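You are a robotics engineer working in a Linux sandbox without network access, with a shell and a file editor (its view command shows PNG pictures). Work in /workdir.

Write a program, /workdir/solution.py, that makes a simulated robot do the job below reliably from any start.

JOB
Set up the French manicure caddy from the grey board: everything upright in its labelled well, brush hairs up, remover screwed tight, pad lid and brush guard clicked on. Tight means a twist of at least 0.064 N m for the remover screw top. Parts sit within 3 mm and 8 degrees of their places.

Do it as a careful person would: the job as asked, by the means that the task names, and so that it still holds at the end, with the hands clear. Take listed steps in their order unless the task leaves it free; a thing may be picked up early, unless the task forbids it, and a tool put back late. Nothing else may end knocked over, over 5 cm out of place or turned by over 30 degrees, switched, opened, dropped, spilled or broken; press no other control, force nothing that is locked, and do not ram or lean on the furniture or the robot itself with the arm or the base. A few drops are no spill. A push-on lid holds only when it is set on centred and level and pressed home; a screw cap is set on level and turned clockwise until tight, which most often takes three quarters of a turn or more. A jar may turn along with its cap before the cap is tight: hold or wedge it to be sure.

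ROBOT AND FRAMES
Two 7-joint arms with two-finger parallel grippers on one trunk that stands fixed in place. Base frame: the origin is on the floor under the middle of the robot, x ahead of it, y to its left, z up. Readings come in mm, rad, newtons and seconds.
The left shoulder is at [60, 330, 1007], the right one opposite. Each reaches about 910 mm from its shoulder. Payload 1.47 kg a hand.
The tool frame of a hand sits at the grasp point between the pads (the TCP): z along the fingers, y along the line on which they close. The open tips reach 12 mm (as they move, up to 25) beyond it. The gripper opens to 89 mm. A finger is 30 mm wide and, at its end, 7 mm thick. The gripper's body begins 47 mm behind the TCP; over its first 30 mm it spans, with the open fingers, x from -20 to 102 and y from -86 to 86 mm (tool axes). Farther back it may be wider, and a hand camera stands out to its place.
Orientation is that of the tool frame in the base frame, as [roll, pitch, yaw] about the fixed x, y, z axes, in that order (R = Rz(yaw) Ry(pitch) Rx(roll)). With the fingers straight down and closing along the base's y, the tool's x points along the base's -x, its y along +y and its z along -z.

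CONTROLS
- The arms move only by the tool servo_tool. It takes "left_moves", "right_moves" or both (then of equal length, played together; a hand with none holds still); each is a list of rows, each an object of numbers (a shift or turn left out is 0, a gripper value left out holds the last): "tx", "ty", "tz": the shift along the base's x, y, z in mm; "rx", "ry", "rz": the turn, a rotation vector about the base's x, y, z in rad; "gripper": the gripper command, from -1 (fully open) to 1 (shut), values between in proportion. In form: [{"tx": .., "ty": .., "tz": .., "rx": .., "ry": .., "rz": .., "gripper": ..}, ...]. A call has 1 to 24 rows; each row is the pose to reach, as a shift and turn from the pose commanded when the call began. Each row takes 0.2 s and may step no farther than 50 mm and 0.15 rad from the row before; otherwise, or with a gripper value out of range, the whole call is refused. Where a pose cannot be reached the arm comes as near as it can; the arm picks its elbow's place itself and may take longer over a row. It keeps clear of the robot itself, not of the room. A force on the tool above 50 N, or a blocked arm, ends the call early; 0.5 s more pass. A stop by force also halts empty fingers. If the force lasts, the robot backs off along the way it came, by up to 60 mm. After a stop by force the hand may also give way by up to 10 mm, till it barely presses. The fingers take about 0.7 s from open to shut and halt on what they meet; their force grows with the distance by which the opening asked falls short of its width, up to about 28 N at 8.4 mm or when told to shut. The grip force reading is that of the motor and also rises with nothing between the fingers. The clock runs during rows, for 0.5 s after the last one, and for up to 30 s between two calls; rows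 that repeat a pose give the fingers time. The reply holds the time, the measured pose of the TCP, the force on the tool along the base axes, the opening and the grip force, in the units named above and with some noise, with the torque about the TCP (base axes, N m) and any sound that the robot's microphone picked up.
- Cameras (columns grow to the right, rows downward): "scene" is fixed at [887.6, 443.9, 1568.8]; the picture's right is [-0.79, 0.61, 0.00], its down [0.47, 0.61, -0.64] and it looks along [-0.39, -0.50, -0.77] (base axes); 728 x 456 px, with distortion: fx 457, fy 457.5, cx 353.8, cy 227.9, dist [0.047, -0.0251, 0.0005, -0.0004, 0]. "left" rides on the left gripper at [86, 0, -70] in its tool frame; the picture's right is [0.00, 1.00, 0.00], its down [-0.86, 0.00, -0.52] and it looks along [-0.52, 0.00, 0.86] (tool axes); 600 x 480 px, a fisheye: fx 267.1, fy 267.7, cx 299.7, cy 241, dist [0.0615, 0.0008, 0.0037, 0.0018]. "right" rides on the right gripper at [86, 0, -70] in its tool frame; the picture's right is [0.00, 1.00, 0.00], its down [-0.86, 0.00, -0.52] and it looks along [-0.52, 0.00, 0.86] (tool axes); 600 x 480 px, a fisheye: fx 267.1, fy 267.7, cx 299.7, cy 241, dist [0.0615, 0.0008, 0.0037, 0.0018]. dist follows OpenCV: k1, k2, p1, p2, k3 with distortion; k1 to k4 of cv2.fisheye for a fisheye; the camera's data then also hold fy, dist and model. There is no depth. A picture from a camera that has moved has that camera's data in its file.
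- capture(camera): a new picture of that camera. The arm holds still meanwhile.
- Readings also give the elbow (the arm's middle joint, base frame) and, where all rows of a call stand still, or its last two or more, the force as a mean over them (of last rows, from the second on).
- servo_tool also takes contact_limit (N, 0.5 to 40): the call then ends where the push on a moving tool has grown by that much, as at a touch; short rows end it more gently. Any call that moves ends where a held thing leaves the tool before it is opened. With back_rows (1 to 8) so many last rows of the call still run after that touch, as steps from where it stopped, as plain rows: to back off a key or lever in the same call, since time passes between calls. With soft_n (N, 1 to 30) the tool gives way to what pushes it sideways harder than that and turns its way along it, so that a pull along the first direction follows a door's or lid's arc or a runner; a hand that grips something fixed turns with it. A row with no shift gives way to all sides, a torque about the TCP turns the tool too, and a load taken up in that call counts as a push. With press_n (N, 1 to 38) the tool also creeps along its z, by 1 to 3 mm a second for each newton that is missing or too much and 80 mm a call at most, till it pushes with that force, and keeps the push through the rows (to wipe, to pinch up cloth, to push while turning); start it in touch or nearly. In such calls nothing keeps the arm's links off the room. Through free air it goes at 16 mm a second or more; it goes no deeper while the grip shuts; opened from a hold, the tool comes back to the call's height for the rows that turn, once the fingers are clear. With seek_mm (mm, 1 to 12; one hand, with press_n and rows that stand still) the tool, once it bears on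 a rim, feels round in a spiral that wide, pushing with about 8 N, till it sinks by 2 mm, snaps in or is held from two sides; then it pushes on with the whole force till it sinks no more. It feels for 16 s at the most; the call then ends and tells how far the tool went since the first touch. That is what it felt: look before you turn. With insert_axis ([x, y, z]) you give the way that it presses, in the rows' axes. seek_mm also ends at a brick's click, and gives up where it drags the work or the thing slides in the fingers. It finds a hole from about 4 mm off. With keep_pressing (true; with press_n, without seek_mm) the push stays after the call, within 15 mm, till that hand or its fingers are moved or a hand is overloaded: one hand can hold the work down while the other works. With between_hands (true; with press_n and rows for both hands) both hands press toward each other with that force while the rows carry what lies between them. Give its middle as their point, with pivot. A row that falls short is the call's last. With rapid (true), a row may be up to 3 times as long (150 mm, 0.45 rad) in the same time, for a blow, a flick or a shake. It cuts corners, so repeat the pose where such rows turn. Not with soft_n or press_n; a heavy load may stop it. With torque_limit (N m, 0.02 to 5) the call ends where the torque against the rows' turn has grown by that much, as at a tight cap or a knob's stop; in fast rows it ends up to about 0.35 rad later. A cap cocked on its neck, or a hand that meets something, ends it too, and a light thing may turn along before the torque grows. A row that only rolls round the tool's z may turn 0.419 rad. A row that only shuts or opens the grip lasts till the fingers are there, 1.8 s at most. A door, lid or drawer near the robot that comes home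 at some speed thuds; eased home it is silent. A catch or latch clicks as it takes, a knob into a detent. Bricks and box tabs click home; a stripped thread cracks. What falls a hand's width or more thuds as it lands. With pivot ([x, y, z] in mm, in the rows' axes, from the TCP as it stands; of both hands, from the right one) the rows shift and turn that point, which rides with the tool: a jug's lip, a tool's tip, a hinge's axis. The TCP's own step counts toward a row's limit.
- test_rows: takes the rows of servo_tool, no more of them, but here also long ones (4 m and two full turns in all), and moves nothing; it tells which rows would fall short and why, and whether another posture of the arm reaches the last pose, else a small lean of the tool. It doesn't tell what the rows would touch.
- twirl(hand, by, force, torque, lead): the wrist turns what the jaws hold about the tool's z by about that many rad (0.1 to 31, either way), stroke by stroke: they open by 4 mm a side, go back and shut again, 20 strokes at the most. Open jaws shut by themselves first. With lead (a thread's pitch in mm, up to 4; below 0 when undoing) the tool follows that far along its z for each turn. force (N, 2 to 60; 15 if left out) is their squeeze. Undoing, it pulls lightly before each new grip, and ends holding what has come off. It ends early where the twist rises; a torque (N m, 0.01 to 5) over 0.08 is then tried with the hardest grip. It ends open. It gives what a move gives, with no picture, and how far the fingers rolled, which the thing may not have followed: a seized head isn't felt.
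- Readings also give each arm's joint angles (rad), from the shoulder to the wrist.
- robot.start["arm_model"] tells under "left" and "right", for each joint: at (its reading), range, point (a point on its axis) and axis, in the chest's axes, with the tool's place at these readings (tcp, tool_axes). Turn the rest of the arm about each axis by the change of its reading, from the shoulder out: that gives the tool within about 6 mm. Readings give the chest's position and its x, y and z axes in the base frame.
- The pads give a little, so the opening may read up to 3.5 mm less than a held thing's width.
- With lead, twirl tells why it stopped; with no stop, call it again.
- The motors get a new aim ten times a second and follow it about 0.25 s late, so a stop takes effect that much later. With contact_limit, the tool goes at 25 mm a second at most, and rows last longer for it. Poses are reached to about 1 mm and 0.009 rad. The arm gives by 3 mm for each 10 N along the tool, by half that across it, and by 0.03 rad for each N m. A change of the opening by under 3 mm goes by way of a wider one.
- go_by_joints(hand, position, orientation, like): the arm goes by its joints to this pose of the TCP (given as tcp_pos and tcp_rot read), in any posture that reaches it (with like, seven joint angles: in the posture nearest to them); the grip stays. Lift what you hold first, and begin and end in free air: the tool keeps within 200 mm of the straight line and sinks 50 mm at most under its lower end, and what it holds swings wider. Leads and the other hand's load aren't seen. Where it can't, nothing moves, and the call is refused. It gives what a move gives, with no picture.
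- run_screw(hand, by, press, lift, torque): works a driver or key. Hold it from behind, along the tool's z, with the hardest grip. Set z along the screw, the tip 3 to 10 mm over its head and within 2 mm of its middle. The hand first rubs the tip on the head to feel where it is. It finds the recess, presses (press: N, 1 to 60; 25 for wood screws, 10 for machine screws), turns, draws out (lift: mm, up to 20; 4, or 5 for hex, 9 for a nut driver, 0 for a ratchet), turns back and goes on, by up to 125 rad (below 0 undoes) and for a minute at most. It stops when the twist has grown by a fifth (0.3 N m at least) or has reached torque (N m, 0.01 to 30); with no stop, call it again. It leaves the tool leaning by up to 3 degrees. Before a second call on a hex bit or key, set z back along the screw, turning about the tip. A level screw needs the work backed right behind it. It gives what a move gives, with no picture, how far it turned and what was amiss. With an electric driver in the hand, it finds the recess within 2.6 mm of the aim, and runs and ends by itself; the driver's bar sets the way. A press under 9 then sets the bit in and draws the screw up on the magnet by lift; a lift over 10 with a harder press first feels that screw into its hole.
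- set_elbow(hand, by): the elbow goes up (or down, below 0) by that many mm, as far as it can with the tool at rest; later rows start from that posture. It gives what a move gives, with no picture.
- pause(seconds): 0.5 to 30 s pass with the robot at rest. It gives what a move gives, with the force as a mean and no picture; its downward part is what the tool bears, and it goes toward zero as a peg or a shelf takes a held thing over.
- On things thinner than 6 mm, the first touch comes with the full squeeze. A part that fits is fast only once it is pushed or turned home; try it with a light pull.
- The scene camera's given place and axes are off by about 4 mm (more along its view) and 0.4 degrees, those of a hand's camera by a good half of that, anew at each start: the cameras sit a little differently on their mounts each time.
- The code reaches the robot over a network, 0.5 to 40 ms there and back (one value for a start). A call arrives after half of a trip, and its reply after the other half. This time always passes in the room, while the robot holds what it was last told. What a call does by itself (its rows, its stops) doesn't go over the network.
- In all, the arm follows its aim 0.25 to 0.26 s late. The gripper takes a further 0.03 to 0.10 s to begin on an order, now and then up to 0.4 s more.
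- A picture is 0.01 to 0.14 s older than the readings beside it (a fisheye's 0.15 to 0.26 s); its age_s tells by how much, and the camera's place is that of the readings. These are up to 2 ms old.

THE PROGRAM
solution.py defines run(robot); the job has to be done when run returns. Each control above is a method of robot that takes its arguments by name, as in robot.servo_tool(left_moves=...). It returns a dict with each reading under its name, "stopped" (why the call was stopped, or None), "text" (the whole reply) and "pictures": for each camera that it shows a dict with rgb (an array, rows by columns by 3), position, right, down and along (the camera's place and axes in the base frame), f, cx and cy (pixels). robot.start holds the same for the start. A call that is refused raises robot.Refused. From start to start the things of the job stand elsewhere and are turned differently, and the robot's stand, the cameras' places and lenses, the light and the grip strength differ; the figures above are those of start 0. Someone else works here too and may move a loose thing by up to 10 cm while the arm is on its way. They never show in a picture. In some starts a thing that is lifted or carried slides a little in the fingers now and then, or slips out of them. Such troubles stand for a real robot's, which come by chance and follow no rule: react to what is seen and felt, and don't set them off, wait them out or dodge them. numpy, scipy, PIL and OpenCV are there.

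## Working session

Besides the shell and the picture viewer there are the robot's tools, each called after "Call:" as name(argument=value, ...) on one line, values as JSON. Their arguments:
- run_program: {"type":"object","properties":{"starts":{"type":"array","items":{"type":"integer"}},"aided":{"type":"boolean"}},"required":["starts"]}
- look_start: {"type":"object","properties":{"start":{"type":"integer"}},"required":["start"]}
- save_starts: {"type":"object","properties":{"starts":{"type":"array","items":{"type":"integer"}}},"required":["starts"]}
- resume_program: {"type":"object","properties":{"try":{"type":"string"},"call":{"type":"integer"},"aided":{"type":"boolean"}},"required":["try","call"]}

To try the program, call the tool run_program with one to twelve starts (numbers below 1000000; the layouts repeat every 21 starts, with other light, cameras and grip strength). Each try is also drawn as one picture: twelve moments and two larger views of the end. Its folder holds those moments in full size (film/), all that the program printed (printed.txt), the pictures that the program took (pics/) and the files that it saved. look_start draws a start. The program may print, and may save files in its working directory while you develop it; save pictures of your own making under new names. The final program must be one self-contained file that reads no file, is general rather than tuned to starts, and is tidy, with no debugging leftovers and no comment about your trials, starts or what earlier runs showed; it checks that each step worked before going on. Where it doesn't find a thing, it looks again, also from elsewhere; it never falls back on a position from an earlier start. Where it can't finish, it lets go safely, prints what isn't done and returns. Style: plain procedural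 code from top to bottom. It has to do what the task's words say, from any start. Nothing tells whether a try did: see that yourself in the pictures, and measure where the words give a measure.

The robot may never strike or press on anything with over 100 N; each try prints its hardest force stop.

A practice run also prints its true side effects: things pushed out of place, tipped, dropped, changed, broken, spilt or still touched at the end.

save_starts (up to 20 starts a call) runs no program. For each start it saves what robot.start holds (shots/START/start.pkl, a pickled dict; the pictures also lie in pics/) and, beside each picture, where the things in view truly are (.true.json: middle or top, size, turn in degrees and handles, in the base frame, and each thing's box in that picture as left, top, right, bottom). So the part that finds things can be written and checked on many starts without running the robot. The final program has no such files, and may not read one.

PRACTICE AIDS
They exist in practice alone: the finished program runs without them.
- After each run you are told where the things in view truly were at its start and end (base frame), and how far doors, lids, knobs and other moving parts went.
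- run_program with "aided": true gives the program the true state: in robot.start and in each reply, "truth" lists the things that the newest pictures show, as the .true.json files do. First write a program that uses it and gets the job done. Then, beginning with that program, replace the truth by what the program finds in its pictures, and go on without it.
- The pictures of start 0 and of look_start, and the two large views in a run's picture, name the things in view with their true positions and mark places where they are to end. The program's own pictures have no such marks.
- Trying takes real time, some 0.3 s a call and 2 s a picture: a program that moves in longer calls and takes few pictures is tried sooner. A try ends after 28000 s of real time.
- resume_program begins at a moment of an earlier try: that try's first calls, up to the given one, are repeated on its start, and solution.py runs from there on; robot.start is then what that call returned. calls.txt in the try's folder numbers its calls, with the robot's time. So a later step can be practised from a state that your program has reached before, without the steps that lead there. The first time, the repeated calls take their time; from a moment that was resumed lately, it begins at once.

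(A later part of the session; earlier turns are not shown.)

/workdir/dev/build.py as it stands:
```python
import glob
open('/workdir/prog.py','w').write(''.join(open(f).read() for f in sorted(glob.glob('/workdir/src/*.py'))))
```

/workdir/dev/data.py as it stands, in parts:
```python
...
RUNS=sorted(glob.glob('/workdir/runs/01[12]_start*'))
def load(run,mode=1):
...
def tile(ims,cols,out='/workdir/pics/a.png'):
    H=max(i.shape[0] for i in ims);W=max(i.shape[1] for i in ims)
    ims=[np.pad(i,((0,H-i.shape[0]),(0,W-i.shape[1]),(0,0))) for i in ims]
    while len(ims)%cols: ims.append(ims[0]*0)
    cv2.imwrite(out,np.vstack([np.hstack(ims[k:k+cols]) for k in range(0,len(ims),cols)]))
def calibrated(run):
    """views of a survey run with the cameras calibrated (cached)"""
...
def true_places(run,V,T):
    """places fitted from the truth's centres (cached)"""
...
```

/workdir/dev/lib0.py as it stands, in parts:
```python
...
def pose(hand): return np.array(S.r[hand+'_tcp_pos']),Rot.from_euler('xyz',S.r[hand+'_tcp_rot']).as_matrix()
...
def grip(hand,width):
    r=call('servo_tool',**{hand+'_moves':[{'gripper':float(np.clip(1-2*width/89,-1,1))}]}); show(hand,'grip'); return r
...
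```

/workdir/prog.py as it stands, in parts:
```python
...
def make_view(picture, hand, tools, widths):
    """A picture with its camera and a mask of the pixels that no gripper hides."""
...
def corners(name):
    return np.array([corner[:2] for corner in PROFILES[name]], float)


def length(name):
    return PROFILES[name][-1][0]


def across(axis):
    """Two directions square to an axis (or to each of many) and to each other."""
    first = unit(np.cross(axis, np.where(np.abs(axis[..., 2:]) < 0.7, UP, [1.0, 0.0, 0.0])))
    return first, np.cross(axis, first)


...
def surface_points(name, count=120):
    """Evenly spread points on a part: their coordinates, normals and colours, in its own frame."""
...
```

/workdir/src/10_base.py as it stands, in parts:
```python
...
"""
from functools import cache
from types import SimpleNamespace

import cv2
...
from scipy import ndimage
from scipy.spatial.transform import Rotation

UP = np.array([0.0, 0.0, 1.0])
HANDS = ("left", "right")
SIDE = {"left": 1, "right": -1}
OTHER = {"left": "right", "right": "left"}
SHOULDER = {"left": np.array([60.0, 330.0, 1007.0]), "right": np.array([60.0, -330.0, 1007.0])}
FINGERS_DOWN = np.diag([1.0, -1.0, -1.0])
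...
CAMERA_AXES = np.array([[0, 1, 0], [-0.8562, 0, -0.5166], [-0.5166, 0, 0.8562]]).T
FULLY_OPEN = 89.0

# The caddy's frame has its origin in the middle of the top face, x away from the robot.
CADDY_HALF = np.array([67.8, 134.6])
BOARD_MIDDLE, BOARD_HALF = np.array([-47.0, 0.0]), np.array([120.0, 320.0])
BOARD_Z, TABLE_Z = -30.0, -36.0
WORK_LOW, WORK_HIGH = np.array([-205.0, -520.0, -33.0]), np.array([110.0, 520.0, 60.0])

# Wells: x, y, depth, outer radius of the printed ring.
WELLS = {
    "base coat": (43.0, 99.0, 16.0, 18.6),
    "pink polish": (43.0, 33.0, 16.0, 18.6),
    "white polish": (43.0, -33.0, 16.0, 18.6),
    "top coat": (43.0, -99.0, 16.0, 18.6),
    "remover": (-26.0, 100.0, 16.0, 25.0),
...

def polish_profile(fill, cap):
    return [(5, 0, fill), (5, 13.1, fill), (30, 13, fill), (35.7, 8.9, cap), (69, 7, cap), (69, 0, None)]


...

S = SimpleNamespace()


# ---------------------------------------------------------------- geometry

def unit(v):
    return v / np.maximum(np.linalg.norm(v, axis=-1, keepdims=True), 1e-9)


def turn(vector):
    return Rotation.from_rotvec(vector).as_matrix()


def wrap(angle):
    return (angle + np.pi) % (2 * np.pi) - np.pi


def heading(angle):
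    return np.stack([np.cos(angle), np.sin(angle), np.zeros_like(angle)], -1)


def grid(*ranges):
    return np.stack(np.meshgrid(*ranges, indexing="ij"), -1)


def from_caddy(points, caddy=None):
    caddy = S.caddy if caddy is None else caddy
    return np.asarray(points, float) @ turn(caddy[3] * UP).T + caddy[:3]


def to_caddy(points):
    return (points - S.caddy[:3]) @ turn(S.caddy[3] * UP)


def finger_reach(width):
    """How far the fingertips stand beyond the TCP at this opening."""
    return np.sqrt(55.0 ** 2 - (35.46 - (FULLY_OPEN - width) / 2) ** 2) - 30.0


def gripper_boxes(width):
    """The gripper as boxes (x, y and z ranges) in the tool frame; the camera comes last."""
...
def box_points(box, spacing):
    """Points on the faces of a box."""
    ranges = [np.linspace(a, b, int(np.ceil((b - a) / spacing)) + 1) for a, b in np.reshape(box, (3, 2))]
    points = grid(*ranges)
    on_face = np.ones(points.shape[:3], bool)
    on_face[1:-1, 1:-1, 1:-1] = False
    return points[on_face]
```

View /workdir/pics/a.png

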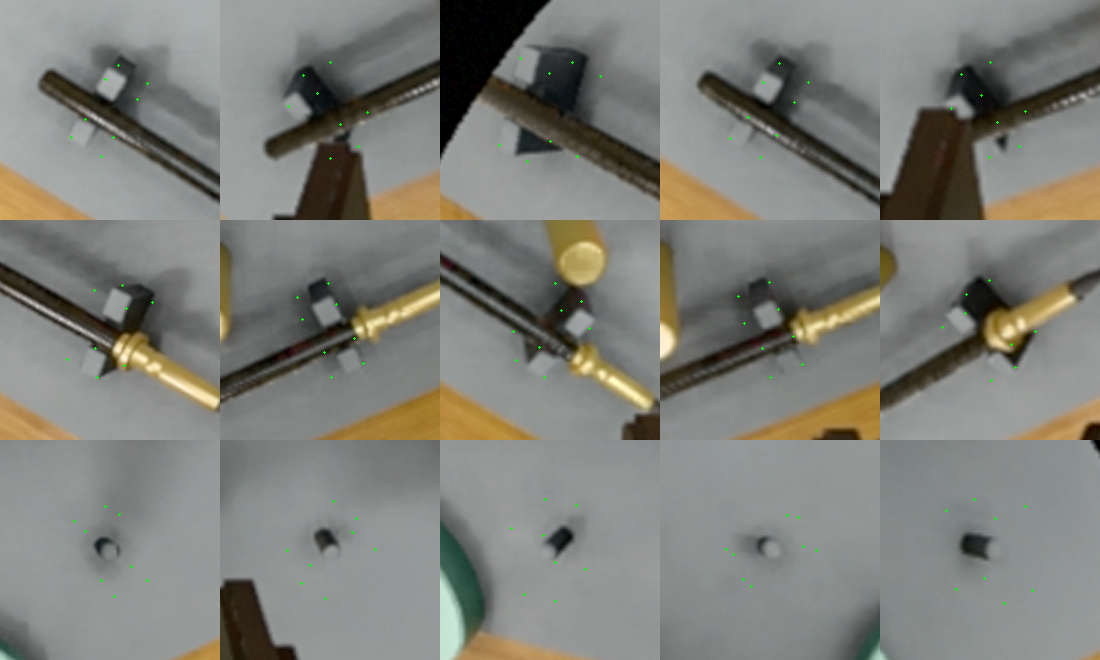

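```bash
cd /workdir; df -h . | tail -1; du -sh runs; ls runs/011_start21/pics | head -8; ls runs/011_start21; head -5 runs/011_start21/calls.txt | cut -c1-200; grep -h "commanded pose now" runs/00*/printed.txt | head -2 | cut -c100-600; cat runs/011_start21/pics/$(ls runs/011_start21/pics | grep left.json | tail -1) | head -c 900; grep -h -i "push\|lid" runs/007_start3/printed.txt | cut -c1-150 | head -20
```

```text
/dev/vda        252G  2.3G   79G   3% /
682M	runs
000_left.json
000_left.png
000_right.json
000_right.png
000_scene.json
000_scene.png
004_scene.json
004_scene.png
cal.pkl
calls.txt
film
film.png
pics
places.pkl
printed.txt
solution.py
truth.json
views.pkl
1 2.6 s servo_tool
2 5.5 s servo_tool
3 5.5 s capture
4 7.0 s servo_tool
5 7.0 s capture
.05, 0.02] w16.2 g27.9 stopped in row 7 (left hand): the force on the tool changed by as much as was asked; the commanded pose now lies on the row's line, as far along as the tool got stopped in row 7 (left hand): the force on the tool changed by as much as was asked; the commanded pose now lies on the row's line, as far along as the tool got
.05, -0.02] w15.9 g27.5 stopped in row 6 (left hand): the force on the tool changed by as much as was asked; the commanded pose now lies on the row's line, as far along as the tool got stopped in row 6 (left hand): the force on the tool changed by as much as was asked; the commanded pose now lies on the row's line, as far along as the tool got
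{"position": [595.7, 55.9, 932.1], "right": [-0.4584, -0.8887, -0.0033], "down": [-0.7621, 0.3912, 0.5159], "along": [-0.4571, 0.2389, -0.8567], "f": 267.1, "cx": 299.7, "cy": 241.0, "fy": 267.7, "dist": [0.0615, 0.0008, 0.0037, 0.0018], "model": "fisheye", "age_s": 0.211}#50 t511.7 push right p[523.4, -143.4, 864.9] F[-0.7, -0.3, 3.4] M[0.08, 0.02, 0.02] w15.6 g28.0  
#51 t512.8 push right p[523.6, -143.4, 864.8] F[-0.8, -0.8, 5.3] M[0.08, -0.01, 0.0] w15.6 g28.1  
#52 t513.9 push right p[523.8, -143.4, 864.8] F[-0.5, 0.4, 6.6] M[0.06, 0.05, -0.01] w15.6 g28.1  
#53 t515.1 push right p[524.3, -143.1, 864.8] F[-2.4, -1.5, 9.8] M[0.04, 0.09, 0.02] w15.6 g27.8  
#54 t516.2 push right p[524.3, -142.8, 864.6] F[-1.3, -0.8, 10.7] M[0.01, 0.07, -0.03] w15.6 g28.0  
#55 t517.3 push right p[524.2, -143.1, 863.6] F[-5.5, -2.2, 13.6] M[0.01, 0.14, -0.03] w15.6 g28.0  heard: snap
#56 t518.5 push right p[523.9, -142.9, 863.5] F[-3.6, -0.9, 15.2] M[-0.03, 0.13, 0.01] w15.6 g28.1  
#57 t519.6 push right p[523.9, -142.8, 863.5] F[-4.6, -1.3, 17.0] M[-0.04, 0.08, -0.02] w15.6 g27.7  
#58 t520.7 push right p[524.1, -142.6, 863.4] F[-5.8, -1.7, 20.4] M[-0.04, 0.14, -0.02] w15.6 g27.6  
#59 t521.9 push right p[524.4, -142.3, 862.6] F[-5.8, -1.3, 19.9] M[-0.08, 0.14, -0.03] w15.6 g27.7  
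#60 t523.0 push right p[524.8, -142.3, 861.3] F[-6.8, -2.1, 21.3] M[-0.11, 0.15, -0.02] w15.6 g28.0  
#61 t524.1 push right p[524.9, -142.2, 861.3] F[-7.7, -3.7, 23.5] M[-0.11, 0.19, 0.01] w15.6 g28.4  
{'name': 'filbert brush', 'centre': [521.0, -75.0, 848.0], 'size': [10.0, 10.0, 153.0], 'yaw': -4.0, 'tilt': 0, 'foot_top_z': [772.0, 925.0]} {'name':
```

```bash
cd /workdir; python3 - <<'EOF'
s=open('src/10_base.py').read()
s=s.replace('''from functools import cache
from types''','''from functools import cache
from itertools import product
from types''')
s=s.replace('''from scipy.spatial.transform import Rotation''','''from scipy.spatial import cKDTree
from scipy.spatial.transform import Rotation''')
s=s.replace('''FULLY_OPEN = 89.0
''','''FULLY_OPEN = 89.0
MAP_LOW, MAP_HIGH, MAP_STEP = np.array([100.0, -800.0]), np.array([1100.0, 800.0]), 2.0
MARGINS = (2, 4, 8, 12)
''')
s=s.replace('''WORK_LOW, WORK_HIGH = np.array([-205.0, -520.0, -33.0]), np.array([110.0, 520.0, 60.0])
''','''WORK_LOW, WORK_HIGH = np.array([-205.0, -520.0, -33.0]), np.array([110.0, 520.0, 60.0])

# The board's brush rests and peg: x, y, half sizes and top.
FIXTURES = [(-128, 251.5, 11, 4, -14), (-128, 166.5, 11, 4, -14), (-122, 0, 4, 4, -18)]
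''')
s=s.replace('''

def polish_profile''','''
# Closures: what they go on, their foot's height on it, and how far above that they first touch.
CLOSURES = {"screw top": ("remover", 84.0, 6.0), "pad lid": ("pad tub", 44.0, 1.5), "brush guard": ("brush", 117.0, 1.5)}

# The parts are set up stage by stage, the far row of wells first.
STAGES = [("base coat", "pink polish", "white polish", "top coat"), ("remover", "dip cup", "pad tub"),
          ("brush",), ("screw top",), ("pad lid",), ("brush guard",)]

# Where each part is gripped: the height above its foot, and its width there.
GRIPS = {"base coat": (54, 17), "pink polish": (54, 17), "white polish": (54, 17), "top coat": (54, 17),
         "remover": (62, 42), "dip cup": (24, 32), "pad tub": (42, 56), "brush": (75, 7),
         "screw top": (15, 26), "pad lid": (24.5, 15), "brush guard": (35, 12)}


def polish_profile''',1)
s=s.replace('''S = SimpleNamespace()
''','''S = SimpleNamespace()


class Trouble(Exception):
    """A step did not work."""
''')
open('src/10_base.py','w').write(s)
EOF
cat > src/60_move.py <<'EOF'


# ---------------------------------------------------------------- moving
# A tool's pose is (x, y, z, roll, lean x, lean y): the fingers point down, are rolled about
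# the vertical, and then lean toward (lean x, lean y) by the length of that vector.

def rotation_of(poses):
    swing = poses[..., [5, 4, 3]] * [1, -1, 0]
    return turn(swing) @ turn(poses[..., 3:4] * UP) @ FINGERS_DOWN


def pose_of(positions, rotations, near):
    """Poses from positions and rotations, their rolls as close as can be to near."""
    fingers = rotations[..., 2]
    lean = unit(fingers[..., :2]) * np.arccos(np.clip(-fingers[..., 2:], -1, 1))
    poses = np.concatenate([positions, 0 * lean[..., :1], lean], -1)
    rolled = np.swapaxes(rotation_of(poses), -1, -2) @ rotations
    poses[..., 3] = near + wrap(np.arctan2(rolled[..., 0, 1], rolled[..., 0, 0]) - near)
    return poses


def raised(pose, height):
    return pose + np.array([0, 0, height, 0, 0, 0])


def rolled(pose, angle):
    return pose + np.array([0, 0, 0, angle, 0, 0])


def wrist_of(hand, positions, rotations):
    """Where the wrist is, seen from the shoulder."""
    return positions - 247 * rotations[..., 2] - SHOULDER[hand]


def bearing(vectors):
    return np.arctan2(vectors[..., 1], vectors[..., 0])


def arm_poses(hand, positions, rotations):
    """Poses whose rolls keep the wrist's last joint nearest to its middle."""
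    return pose_of(positions, rotations, bearing(wrist_of(hand, positions, rotations)))


def effort(hand, poses):
    """How awkward poses are for an arm; infinite where they are out of its reach."""
    rotations = rotation_of(poses)
    fingers, wrist = rotations[..., 2], wrist_of(hand, poses[:, :3], rotations)
    along = (wrist * fingers).sum(1)
    span = np.hypot(np.linalg.norm(wrist - along[:, None] * fingers, axis=1) - 76, along)
    roll, outward = np.abs(poses[:, 3] - bearing(wrist)), unit(wrist[:, :2])
    ahead = (poses[:, 4:] * outward).sum(1)
    aside = np.linalg.norm(poses[:, 4:] - ahead[:, None] * outward, axis=1)
    excess = np.maximum([(span - 600) / 35, (170 - wrist[:, 0]) / 25, (roll - 2.3) / 0.4, -1.5 * ahead, aside], 0)
    return np.where((span < 645) & (wrist[:, 0] > 120) & (roll < 3), (excess ** 2).sum(0) + 0.05 * roll ** 2, np.inf)


def call(control, **arguments):
    reply = getattr(S.robot, control)(**arguments)
    S.reply.update(reply)
    return reply


def tool(hand):
    return np.array(S.reply[hand + "_tcp_pos"]), Rotation.from_euler("xyz", S.reply[hand + "_tcp_rot"]).as_matrix()


def measured(hand):
    return pose_of(*tool(hand), S.aim[hand][3])


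def opening(hand):
    return S.reply[hand + "_grip_width"]


def line(start, end, step, angle=0.13):
    """Poses that lead from start to end in steps of at most step and angle."""
    change = end - start
    count = max(np.linalg.norm(change[:3]) / step, (abs(change[3]) + np.linalg.norm(change[4:])) / angle, 1)
    return np.linspace(start, end, int(np.ceil(count)) + 1)[1:]


def rows_for(hand, poses):
    aim = S.aim[hand]
    turns = Rotation.from_matrix(rotation_of(poses) @ rotation_of(aim).T).as_rotvec()
    return [dict(zip(("tx", "ty", "tz", "rx", "ry", "rz"), row.tolist()))
            for row in np.hstack([poses[:, :3] - aim[:3], turns])]


def reachable(hand, poses):
    """Whether the arm can go through these poses from where it is."""
    legs = zip([S.aim[hand]] + poses, poses)
    path = np.vstack([line(start, end, 400, 0.9) for start, end in legs])[:24]
    try:
        return "every row is in reach" in call("test_rows", **{hand + "_moves": rows_for(hand, path)})["text"]
    except S.robot.Refused:
        return False


def play(hand, poses, width=None, **options):
    """Moves through poses. Returns whether a limit in the options ended that early."""
    for first in range(0, len(poses), 22):
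        part, start = poses[first:first + 22], S.aim[hand]
        rows = rows_for(hand, part)
        if width is not None:
            rows[0]["gripper"] = float(np.clip(1 - 2 * width / FULLY_OPEN, -1, 1))
        reply = call("servo_tool", **{hand + "_moves": rows}, **options)
        stop = reply["stopped"] or ""
        S.snapped |= "snap" in reply["text"] or "click" in reply["text"]
        if "row's line" in stop:
            way = unit(part[-1, :3] - start[:3])
            S.aim[hand] = np.r_[start[:3] + way * (way @ (tool(hand)[0] - start[:3])), part[-1, 3:]]
        elif stop or "out of reach" in reply["text"] or "press_n" in options:
            passed = part[np.argmin(np.linalg.norm(rotation_of(part) - tool(hand)[1], axis=(1, 2)))]
            S.aim[hand] = pose_of(*tool(hand), passed[3])
        else:
            S.aim[hand] = part[-1]
        if "left the tool" in stop or (stop and not options):
            raise Trouble(f"the {hand} arm was stopped: {stop}")
        if stop:
            return True
    return False


def move(hand, pose, step=20.0, **options):
    return play(hand, line(S.aim[hand], pose, step), **options)


def set_opening(hand, width):
    play(hand, S.aim[hand][None], width)


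def creep(hand, pose):
    """Goes slowly to a pose, making up for how far the tool is now off its aim."""
    S.aim[hand] = S.aim[hand] + 0.7 * (measured(hand) - S.aim[hand])
    return move(hand, pose, 4.0, contact_limit=5)


def capture(hand):
    picture = call("capture", camera=hand)["pictures"][hand]
    return make_view(picture, hand, {side: tool(side) for side in HANDS}, {side: opening(side) for side in HANDS})


def look(hand):
    """A view taken once the arm has come to rest."""
    play(hand, S.aim[hand][None])
    return capture(hand)


# ---------------------------------------------------------------- keeping clear

@cache
def gripper_points(*widths):
    """Points on the gripper at these openings, in the tool frame."""
    boxes = [box for width in widths for box in gripper_boxes(width)[:6]] + gripper_boxes(max(widths))[6:]
    return np.float32(np.vstack([box_points(box, 5 if box[5] > -15 else 9 if box[4] > -130 else 14) for box in boxes]))


def part_points(name, place, count):
    foot, axis = place
    points = surface_points(name, count)[0] * ([1.1, 1.1, 1] if name in STAGES[0] else 1)
    return foot + points @ np.stack([*across(axis), axis])


def map_cells(points):
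    cells = np.int32((points[..., :2] - MAP_LOW) / MAP_STEP)
    last = np.int32((MAP_HIGH - MAP_LOW) / MAP_STEP) - 1
    return np.clip(cells[..., 0], 0, last[0]), np.clip(cells[..., 1], 0, last[1])


def map_points():
    return grid(*[np.arange(low + MAP_STEP / 2, high, MAP_STEP) for low, high in zip(MAP_LOW, MAP_HIGH)], [0])[:, :, 0]


def height_map(leave_out=()):
    """The height of what stands on the table, grown sideways by each of the MARGINS.

    Beyond the work area, where other things are kept, a wall is assumed.
    """
    points = map_points()
    x, y, _ = np.moveaxis(to_caddy(points), 2, 0)
    heights = np.where((np.abs(x - BOARD_MIDDLE[0]) < BOARD_HALF[0]) & (np.abs(y) < BOARD_HALF[1]), BOARD_Z, TABLE_Z)
    heights[(np.abs(x) < CADDY_HALF[0]) & (np.abs(y) < CADDY_HALF[1])] = 0
    for at_x, at_y, half_x, half_y, top in FIXTURES:
        heights[(np.abs(x - at_x) < half_x) & (np.abs(y - at_y) < half_y)] = top
    wall = (x > np.where(np.abs(y) < BOARD_HALF[1], 105, 80)) | (np.abs(y) > WORK_HIGH[1])
    for name in set(leave_out) & set(S.places):
        wall &= np.linalg.norm(points[..., :2] - S.places[name][0][:2], axis=-1) > 60
    heights[wall] = TABLE_Z + 45
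    heights[x > 240] = TABLE_Z + 150
    heights = np.float32(heights + S.caddy[2] + 1)
    for name in set(S.places) - set(leave_out):
        skin = part_points(name, S.places[name], 5000)
        np.maximum.at(heights, map_cells(skin), skin[:, 2] + 4)
    discs = [cv2.getStructuringElement(cv2.MORPH_ELLIPSE, (int(2 * m / MAP_STEP) + 1,) * 2) for m in MARGINS]
    return np.stack([cv2.dilate(heights, disc) for disc in discs], -1)


def depth_in(heights, poses, points):
    """How far the tool would have to rise from each pose for its points to clear each map."""
    world = np.float32(poses[:, None, :3]) + points @ np.float32(np.swapaxes(rotation_of(poses), 1, 2))
    return (heights[map_cells(world)] - world[..., 2:]).max(1)


def travel(hand, pose, width=None):
    """Goes to a pose, rising over what is in the way; ends above it if it is too near to things."""
    points, step, floor = gripper_points(round(opening(hand)), round(width or opening(hand))), 44.0, 90
    leave_out = ()
    if S.load and S.load.hand == hand:
        points, step, floor = np.vstack([points, part_points(S.load.name, S.load.hold, 600)]), 24.0, TABLE_Z
        leave_out = (S.load.name,)
    heights = np.maximum(height_map(leave_out)[..., -1:], S.caddy[2] + floor - 20)
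    way = np.vstack([S.aim[hand], line(S.aim[hand], pose, step)])
    fine = np.linspace(way[0], way[-1], 4 * len(way) - 3)
    needed = ndimage.maximum_filter1d(fine[:, 2] + depth_in(heights, fine, points)[:, 0] + 20, 9)[::4]
    needed = np.minimum(np.maximum.accumulate(needed), np.maximum.accumulate(needed[::-1])[::-1])
    way[:, 2] = np.maximum(way[:, 2], needed)
    lift = [way[0]] * (2 if way[0, 2] > S.aim[hand][2] + 1 else 0)
    stations = [S.aim[hand]] + lift + list(way[1:])
    play(hand, np.vstack([line(start, end, step + 1, 0.135) for start, end in zip(stations, stations[1:])]), width)


def park(hand):
    home = np.array([330, 420 * SIDE[hand], 1030, 0.3 * SIDE[hand], 0, 0])
    if np.linalg.norm(S.aim[hand] - home) > 20:
        if S.caddy is None:
            move(hand, home, 45)
        else:
            travel(hand, home)
EOF
cat > src/70_plan.py <<'EOF'


# ---------------------------------------------------------------- planning grips
# A hold is a part's place in the frame of the tool that grips it.

def goal_of(name):
    """The place where a part belongs."""
    if name in WELLS:
        x, y, depth, _ = WELLS[name]
        return from_caddy([x, y, -depth]), UP
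    host, height, _ = CLOSURES[name]
    foot, axis = S.places[host]
    return foot + height * axis, axis


def overlap(name):
    """How deep a part goes into its well, or over what it closes."""
    return WELLS[name][2] if name in WELLS else length(CLOSURES[name][0]) - CLOSURES[name][1]


def hold_for(name, pitch, overshoot):
    """The hold with the fingers pitched against the axis, their tips overshooting the grip."""
    height, width = GRIPS[name]
    axis = np.array([np.sin(pitch), 0, -np.cos(pitch)])
    return (finger_reach(width) - overshoot) * UP - height * axis, axis


def holding(pose, hold, place):
    """The pose nearest to a pose at which a part in this hold is at a place."""
    rotation = rotation_of(pose)
    for _ in range(2):
        rotation = turn(np.cross(rotation @ hold[1], place[1])) @ rotation
    return pose_of(place[0] - rotation @ hold[0], rotation, pose[3])


def grip_poses(name, place, hold, width, heights, hands, lift):
    """For each hand, the best poses that hold a part at a place, with their costs.

    The part may be spun about its axis at will. The fingers must be able to come straight
    down, opened to width, and the arm must also reach lift higher.
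    """
    first, second = across(place[1])
    ways = heading(np.arange(36) * np.pi / 18)[:, :2] @ np.stack([first, second])
    frames = np.stack([np.cross(ways, place[1]), ways, np.tile(place[1], (36, 1))], -1)
    forward = unit(np.cross([0, 1, 0], hold[1]))
    rotations = frames @ np.stack([forward, np.cross(hold[1], forward), hold[1]])
    rotations = rotations[rotations[:, 2, 2] < 0.02]
    if not len(rotations):
        return {}
    positions = place[0] - rotations @ hold[0]
    poses = {hand: arm_poses(hand, positions, rotations) for hand in hands}
    costs = {hand: np.maximum(effort(hand, poses[hand]), effort(hand, raised(poses[hand], lift))) for hand in hands}
    kept = np.isfinite(np.min(list(costs.values()), axis=0))
    if not kept.any():
        return {}
    tried, points = poses[hands[0]][kept], gripper_points(width, GRIPS[name][1])
    clear = (depth_in(heights, tried, points) < 0).sum(1)
    skin = part_points(name, hold, 600)
    sweep = np.swapaxes(rotations[kept], 1, 2)[:, None, :, 2] * np.arange(0, 60, 4)[:, None]
    passing = skin[None, None] - sweep[:, :, None]
    for box in np.reshape(gripper_boxes(width - 3), (-1, 3, 2)):
        if box[2, 1] > passing[..., 2].min():
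            clear[((passing > box[:, 0]) & (passing < box[:, 1])).all(-1).any((1, 2))] = 0
    crowding = np.full(len(kept), np.inf)
    crowding[kept] = np.array([np.inf, 3, 1.2, 0.3, 0])[clear] + 3 * rotations[kept, 2, 1] ** 2
    totals = {hand: costs[hand] + crowding for hand in hands}
    return {hand: [(totals[hand][k], poses[hand][k]) for k in np.argsort(totals[hand])[:9:2] if np.isfinite(totals[hand][k])]
            for hand in hands}


def plans_for(name, goals, final):
    """Ways to take a part to one of the goals, the cheapest first."""
    heights = height_map((name, CLOSURES[name][0]) if final and name in CLOSURES else (name,))
    pitches = {"screw top": (0,), "pad lid": (0,), "brush guard": (0, 12, 24)}.get(name) if final else None
    plans = []
    for pitch, (overshoot, shallow), (gap, narrow) in product(pitches or (0, 12, 24, 36, 48, 60, 70, 80, 90),
                                                              ((10, 0), (5, 0.5), (2.5, 2)), ((18, 0), (10, 0.7))):
        hold, width = hold_for(name, np.radians(pitch), overshoot), GRIPS[name][1] + gap
        picks = grip_poses(name, S.places[name], hold, width, heights, HANDS, 70)
        hands = [hand for hand in picks if picks[hand]]
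        for goal in goals if hands else ():
            puts = grip_poses(name, goal, hold, width, heights, hands, 50)
            for hand in puts:
                for (pick_cost, pick), (put_cost, put) in zip(picks[hand], puts[hand]):
                    cost = pick_cost + put_cost + shallow + narrow + pitch / 40 + (0 if final else 3)
                    plans.append(SimpleNamespace(name=name, hand=hand, hold=hold, width=width, pick=pick, put=put,
                                                 goal=goal, final=final, cost=cost))
        if plans and min(plan.cost for plan in plans) + 1.5 < pitch / 40 + (0 if final else 3):
            break
    return sorted(plans, key=lambda plan: plan.cost)


def free_spots(name, count=4):
    """Roomy places on the board where a part can stand within the reach of both hands."""
    heights = height_map((name,))[..., 0]
    room = ndimage.distance_transform_edt(np.abs(heights - S.caddy[2] - BOARD_Z - 1) < 1) * MAP_STEP
    spots = from_caddy(grid(np.arange(-150, 60, 10), np.arange(-300, 301, 10), [BOARD_Z]).reshape(-1, 3))
    above = np.tile(FINGERS_DOWN, (len(spots), 1, 1))
    strain = [np.minimum(effort(hand, arm_poses(hand, spots + 130 * UP, above)), 4) for hand in HANDS]
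    spare = room[map_cells(spots)] - corners(name)[:, 1].max()
    costs = np.where(spare > 4, np.sum(strain, 0) - np.minimum(spare, 30) / 10, np.inf)
    costs += np.linalg.norm(spots - S.places[name][0], axis=1) / 400
    chosen = []
    while len(chosen) < count and np.isfinite(costs.min()):
        chosen.append((spots[costs.argmin()], UP))
        costs[np.linalg.norm(spots - chosen[-1][0], axis=1) < 60] = np.inf
    return chosen


def best_plan(name):
    """The cheapest way for a part to its goal, or else to a spot from which it gets there."""
    plans = plans_for(name, [goal_of(name)], True)
    if (not plans or plans[0].cost > 5) and name not in S.relayed:
        plans += plans_for(name, free_spots(name), False)
    return sorted(plans, key=lambda plan: plan.cost)


def first_reachable(plans):
    """The first of the plans that the arm can follow."""
    refused = []
    for plan in plans:
        route = np.r_[plan.pick, plan.put] * np.tile([0.01, 0.01, 0.01, 1, 1, 1], 2)
        if len(refused) < 20 and not any(hand == plan.hand and np.abs(route - other).max() < 0.15 for hand, other in refused):
            park(OTHER[plan.hand])
            if reachable(plan.hand, [raised(plan.pick, 70), plan.pick, raised(plan.pick, 70), raised(plan.put, 55), plan.put]):
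                return plan
            refused.append((plan.hand, route))
    return None
EOF
cat > dev/t9.py <<'EOF'
from data import *
import time
for run in (RUNS if len(sys.argv)<2 else [r for r in RUNS if r[-2:] in sys.argv[1:]]):
    V,T=calibrated(run); S.places=dict(true_places(run,V,T)); S.relayed=set()
    print('---',run[-2:],S.caddy[:2])
    for n in sum(STAGES,()):
        for k in range(2):
            t=time.time(); P=best_plan(n); 
            if not P: print(n,'NONE',S.places[n]); break
            p=P[0]
            print('%-12s %.1fs n%d %s cost %.1f final %d pitch %.0f os %.1f w%d'%(n,time.time()-t,len(P),p.hand,p.cost,p.final,np.degrees(np.arcsin(p.hold[1][0])),finger_reach(GRIPS[n][1])-(p.hold[0]+GRIPS[n][0]*p.hold[1])[2],p.width),p.pick[:2].round(),p.pick[3:],p.put[:2].round(),p.put[3:])
            S.places[n]=p.goal
            if p.final: break
            S.relayed.add(n)
EOF
OMP_NUM_THREADS=1 python3 dev/t9.py 21 26 29
```

```text
--- 21 [ 646.86 -100.18]
base coat    3.1s n178 left cost 0.3 final 1 pitch 12 os 10.0 w35 [683. 280.] [-0.    0.21  0.  ] [687.   0.] [-0.52  0.18 -0.1 ]
pink polish  3.9s n378 right cost 0.3 final 1 pitch 12 os 10.0 w35 [593.  76.] [0.52 0.18 0.11] [687. -68.] [0.35 0.2  0.07]
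white polish 3.3s n228 left cost 0.7 final 1 pitch 24 os 10.0 w35 [684. 204.] [-0.17  0.41 -0.07] [ 685. -129.] [-0.7   0.32 -0.27]
top coat     3.7s n177 right cost 0.9 final 1 pitch 36 os 10.0 w35 [601. 243.] [0.87 0.41 0.49] [ 681. -202.] [0.35 0.59 0.21]
remover      3.8s n259 right cost 0.0 final 1 pitch 0 os 10.0 w60 [ 641. -278.] [ 0.17  0.   -0.  ] [621.  -0.] [0.52 0.   0.  ]
dip cup      3.8s n171 left cost 0.4 final 1 pitch 0 os 10.0 w50 [543. 274.] [-0.17 -0.01  0.02] [621. -67.] [-0.87  0.    0.  ]
pad tub      3.6s n185 right cost 0.1 final 1 pitch 0 os 10.0 w74 [ 660. -437.] [-1.05  0.    0.18] [ 623. -193.] [0.17 0.   0.  ]
brush        2.9s n22 left cost 4.9 final 1 pitch 80 os 5.0 w17 [513.  93.] [-1.54  0.35  0.18] [ 606. -113.] [-0.7   1.07 -0.9 ]
screw top    0.6s n30 right cost 0.0 final 1 pitch 0 os 10.0 w44 [ 547. -226.] [ 0.17  0.01 -0.01] [621.  -0.] [0.52 0.   0.  ]
pad lid      0.6s n30 right cost 0.0 final 1 pitch 0 os 10.0 w33 [498. -35.] [ 0.7 -0.  -0. ] [ 623. -193.] [0.7 0.  0. ]
brush guard  2.5s n150 right cost 0.0 final 1 pitch 0 os 10.0 w30 [551.  89.] [ 0.7  -0.01  0.  ] [ 621. -125.] [0.35 0.   0.  ]
--- 26 [697.28  50.07]
base coat    3.3s n312 left cost 0.3 final 1 pitch 12 os 10.0 w35 [533. 255.] [-0.17  0.21 -0.03] [737. 150.] [-0.17  0.21 -0.04]
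pink polish  3.0s n296 left cost 0.3 final 1 pitch 12 os 10.0 w35 [611. 270.] [-0.17  0.21 -0.03] [737.  84.] [-0.35  0.2  -0.07]
white polish 4.4s n70 left cost 5.1 final 0 pitch 80 os 10.0 w35 [656. 450.] [ 1.54 -0.01 -0.17] [533. 165.] [-0.35  1.31 -0.48]
white polish 4.0s n316 left cost 0.6 final 1 pitch 24 os 10.0 w35 [542. 162.] [-0.35  0.39 -0.14] [735.  19.] [-0.35  0.39 -0.14]
top coat     2.6s n129 left cost 0.7 final 1 pitch 24 os 10.0 w35 [727. 303.] [-0.    0.43  0.01] [735. -46.] [-0.52  0.36 -0.21]
remover      4.3s n393 left cost 0.6 final 1 pitch 24 os 10.0 w60 [ 585. -186.] [-0.7   0.32 -0.27] [666. 152.] [-0.35  0.39 -0.14]
dip cup      3.6s n209 left cost 0.1 final 1 pitch 0 os 10.0 w50 [513.  14.] [ 0.    0.38 -0.  ] [671.  83.] [-0.87  0.    0.  ]
pad tub      3.6s n292 right cost 0.2 final 1 pitch 0 os 10.0 w74 [ 554. -314.] [-0.    0.01  0.  ] [673. -43.] [0.52 0.   0.  ]
brush        3.1s n65 left cost 2.4 final 1 pitch 80 os 10.0 w25 [570. 244.] [-1.57 -0.    0.18] [659.  32.] [-0.52  1.21 -0.7 ]
screw top    0.5s n30 left cost 0.3 final 1 pitch 0 os 10.0 w44 [516. 122.] [ 0.    0.33 -0.  ] [671. 150.] [-0.35  0.    0.  ]
pad lid      0.5s n30 right cost 0.4 final 1 pitch 0 os 10.0 w33 [ 573. -105.] [ 0.35  0.   -0.  ] [673. -43.] [0.7 0.  0. ]
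brush guard  1.4s n87 left cost 0.8 final 1 pitch 12 os 5.0 w30 [603. 187.] [0.17 0.21 0.05] [668.  27.] [-0.52  0.18 -0.1 ]
--- 29 [497.06  99.8 ]
base coat    3.7s n185 left cost 0.0 final 1 pitch 0 os 10.0 w35 [532. 466.] [0.35 0.01 0.  ] [540. 199.] [-0.35  0.    0.  ]
pink polish  3.8s n235 left cost 0.0 final 1 pitch 0 os 10.0 w35 [547. 379.] [ 0.17 -0.   -0.  ] [540. 133.] [-0.35  0.    0.  ]
white polish 3.8s n369 left cost 0.0 final 1 pitch 0 os 10.0 w35 [331. 295.] [-0.17  0.    0.  ] [540.  67.] [-0.52  0.    0.  ]
top coat     3.7s n283 left cost 0.0 final 1 pitch 0 os 10.0 w35 [389. 417.] [0.17 0.   0.  ] [540.   1.] [-0.52  0.    0.  ]
remover NONE (array([ 540.61, -252.34,  780.93]), array([ 0.03, -1.  , -0.  ]))
dip cup      3.4s n260 right cost 0.0 final 1 pitch 0 os 10.0 w50 [382. -85.] [ 0.7  -0.01 -0.  ] [471. 133.] [0.87 0.   0.  ]
pad tub      3.3s n370 right cost 0.1 final 1 pitch 0 os 10.0 w74 [ 410. -245.] [ 0.7  -0.    0.13] [473.   7.] [0.7 0.  0. ]
brush        2.7s n63 left cost 2.8 final 1 pitch 90 os 10.0 w25 [367. 296.] [-1.57  0.17  0.01] [458.  82.] [-0.52  1.36 -0.79]
screw top    6.5s n840 left cost 3.0 final 0 pitch 0 os 10.0 w44 [313. 229.] [-0.17  0.26 -0.  ] [377. 210.] [-0.35  0.    0.  ]
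screw top NONE (array([377.13, 209.88, 766.15]), array([0., 0., 1.]))
pad lid      0.5s n60 right cost 0.0 final 1 pitch 0 os 10.0 w33 [ 366. -156.] [ 0.52 -0.01 -0.  ] [473.   7.] [0.7 0.  0. ]
brush guard  1.9s n150 left cost 0.0 final 1 pitch 0 os 10.0 w30 [423. 285.] [-0.17  0.    0.01] [471.  75.] [-0.52  0.    0.  ]
```

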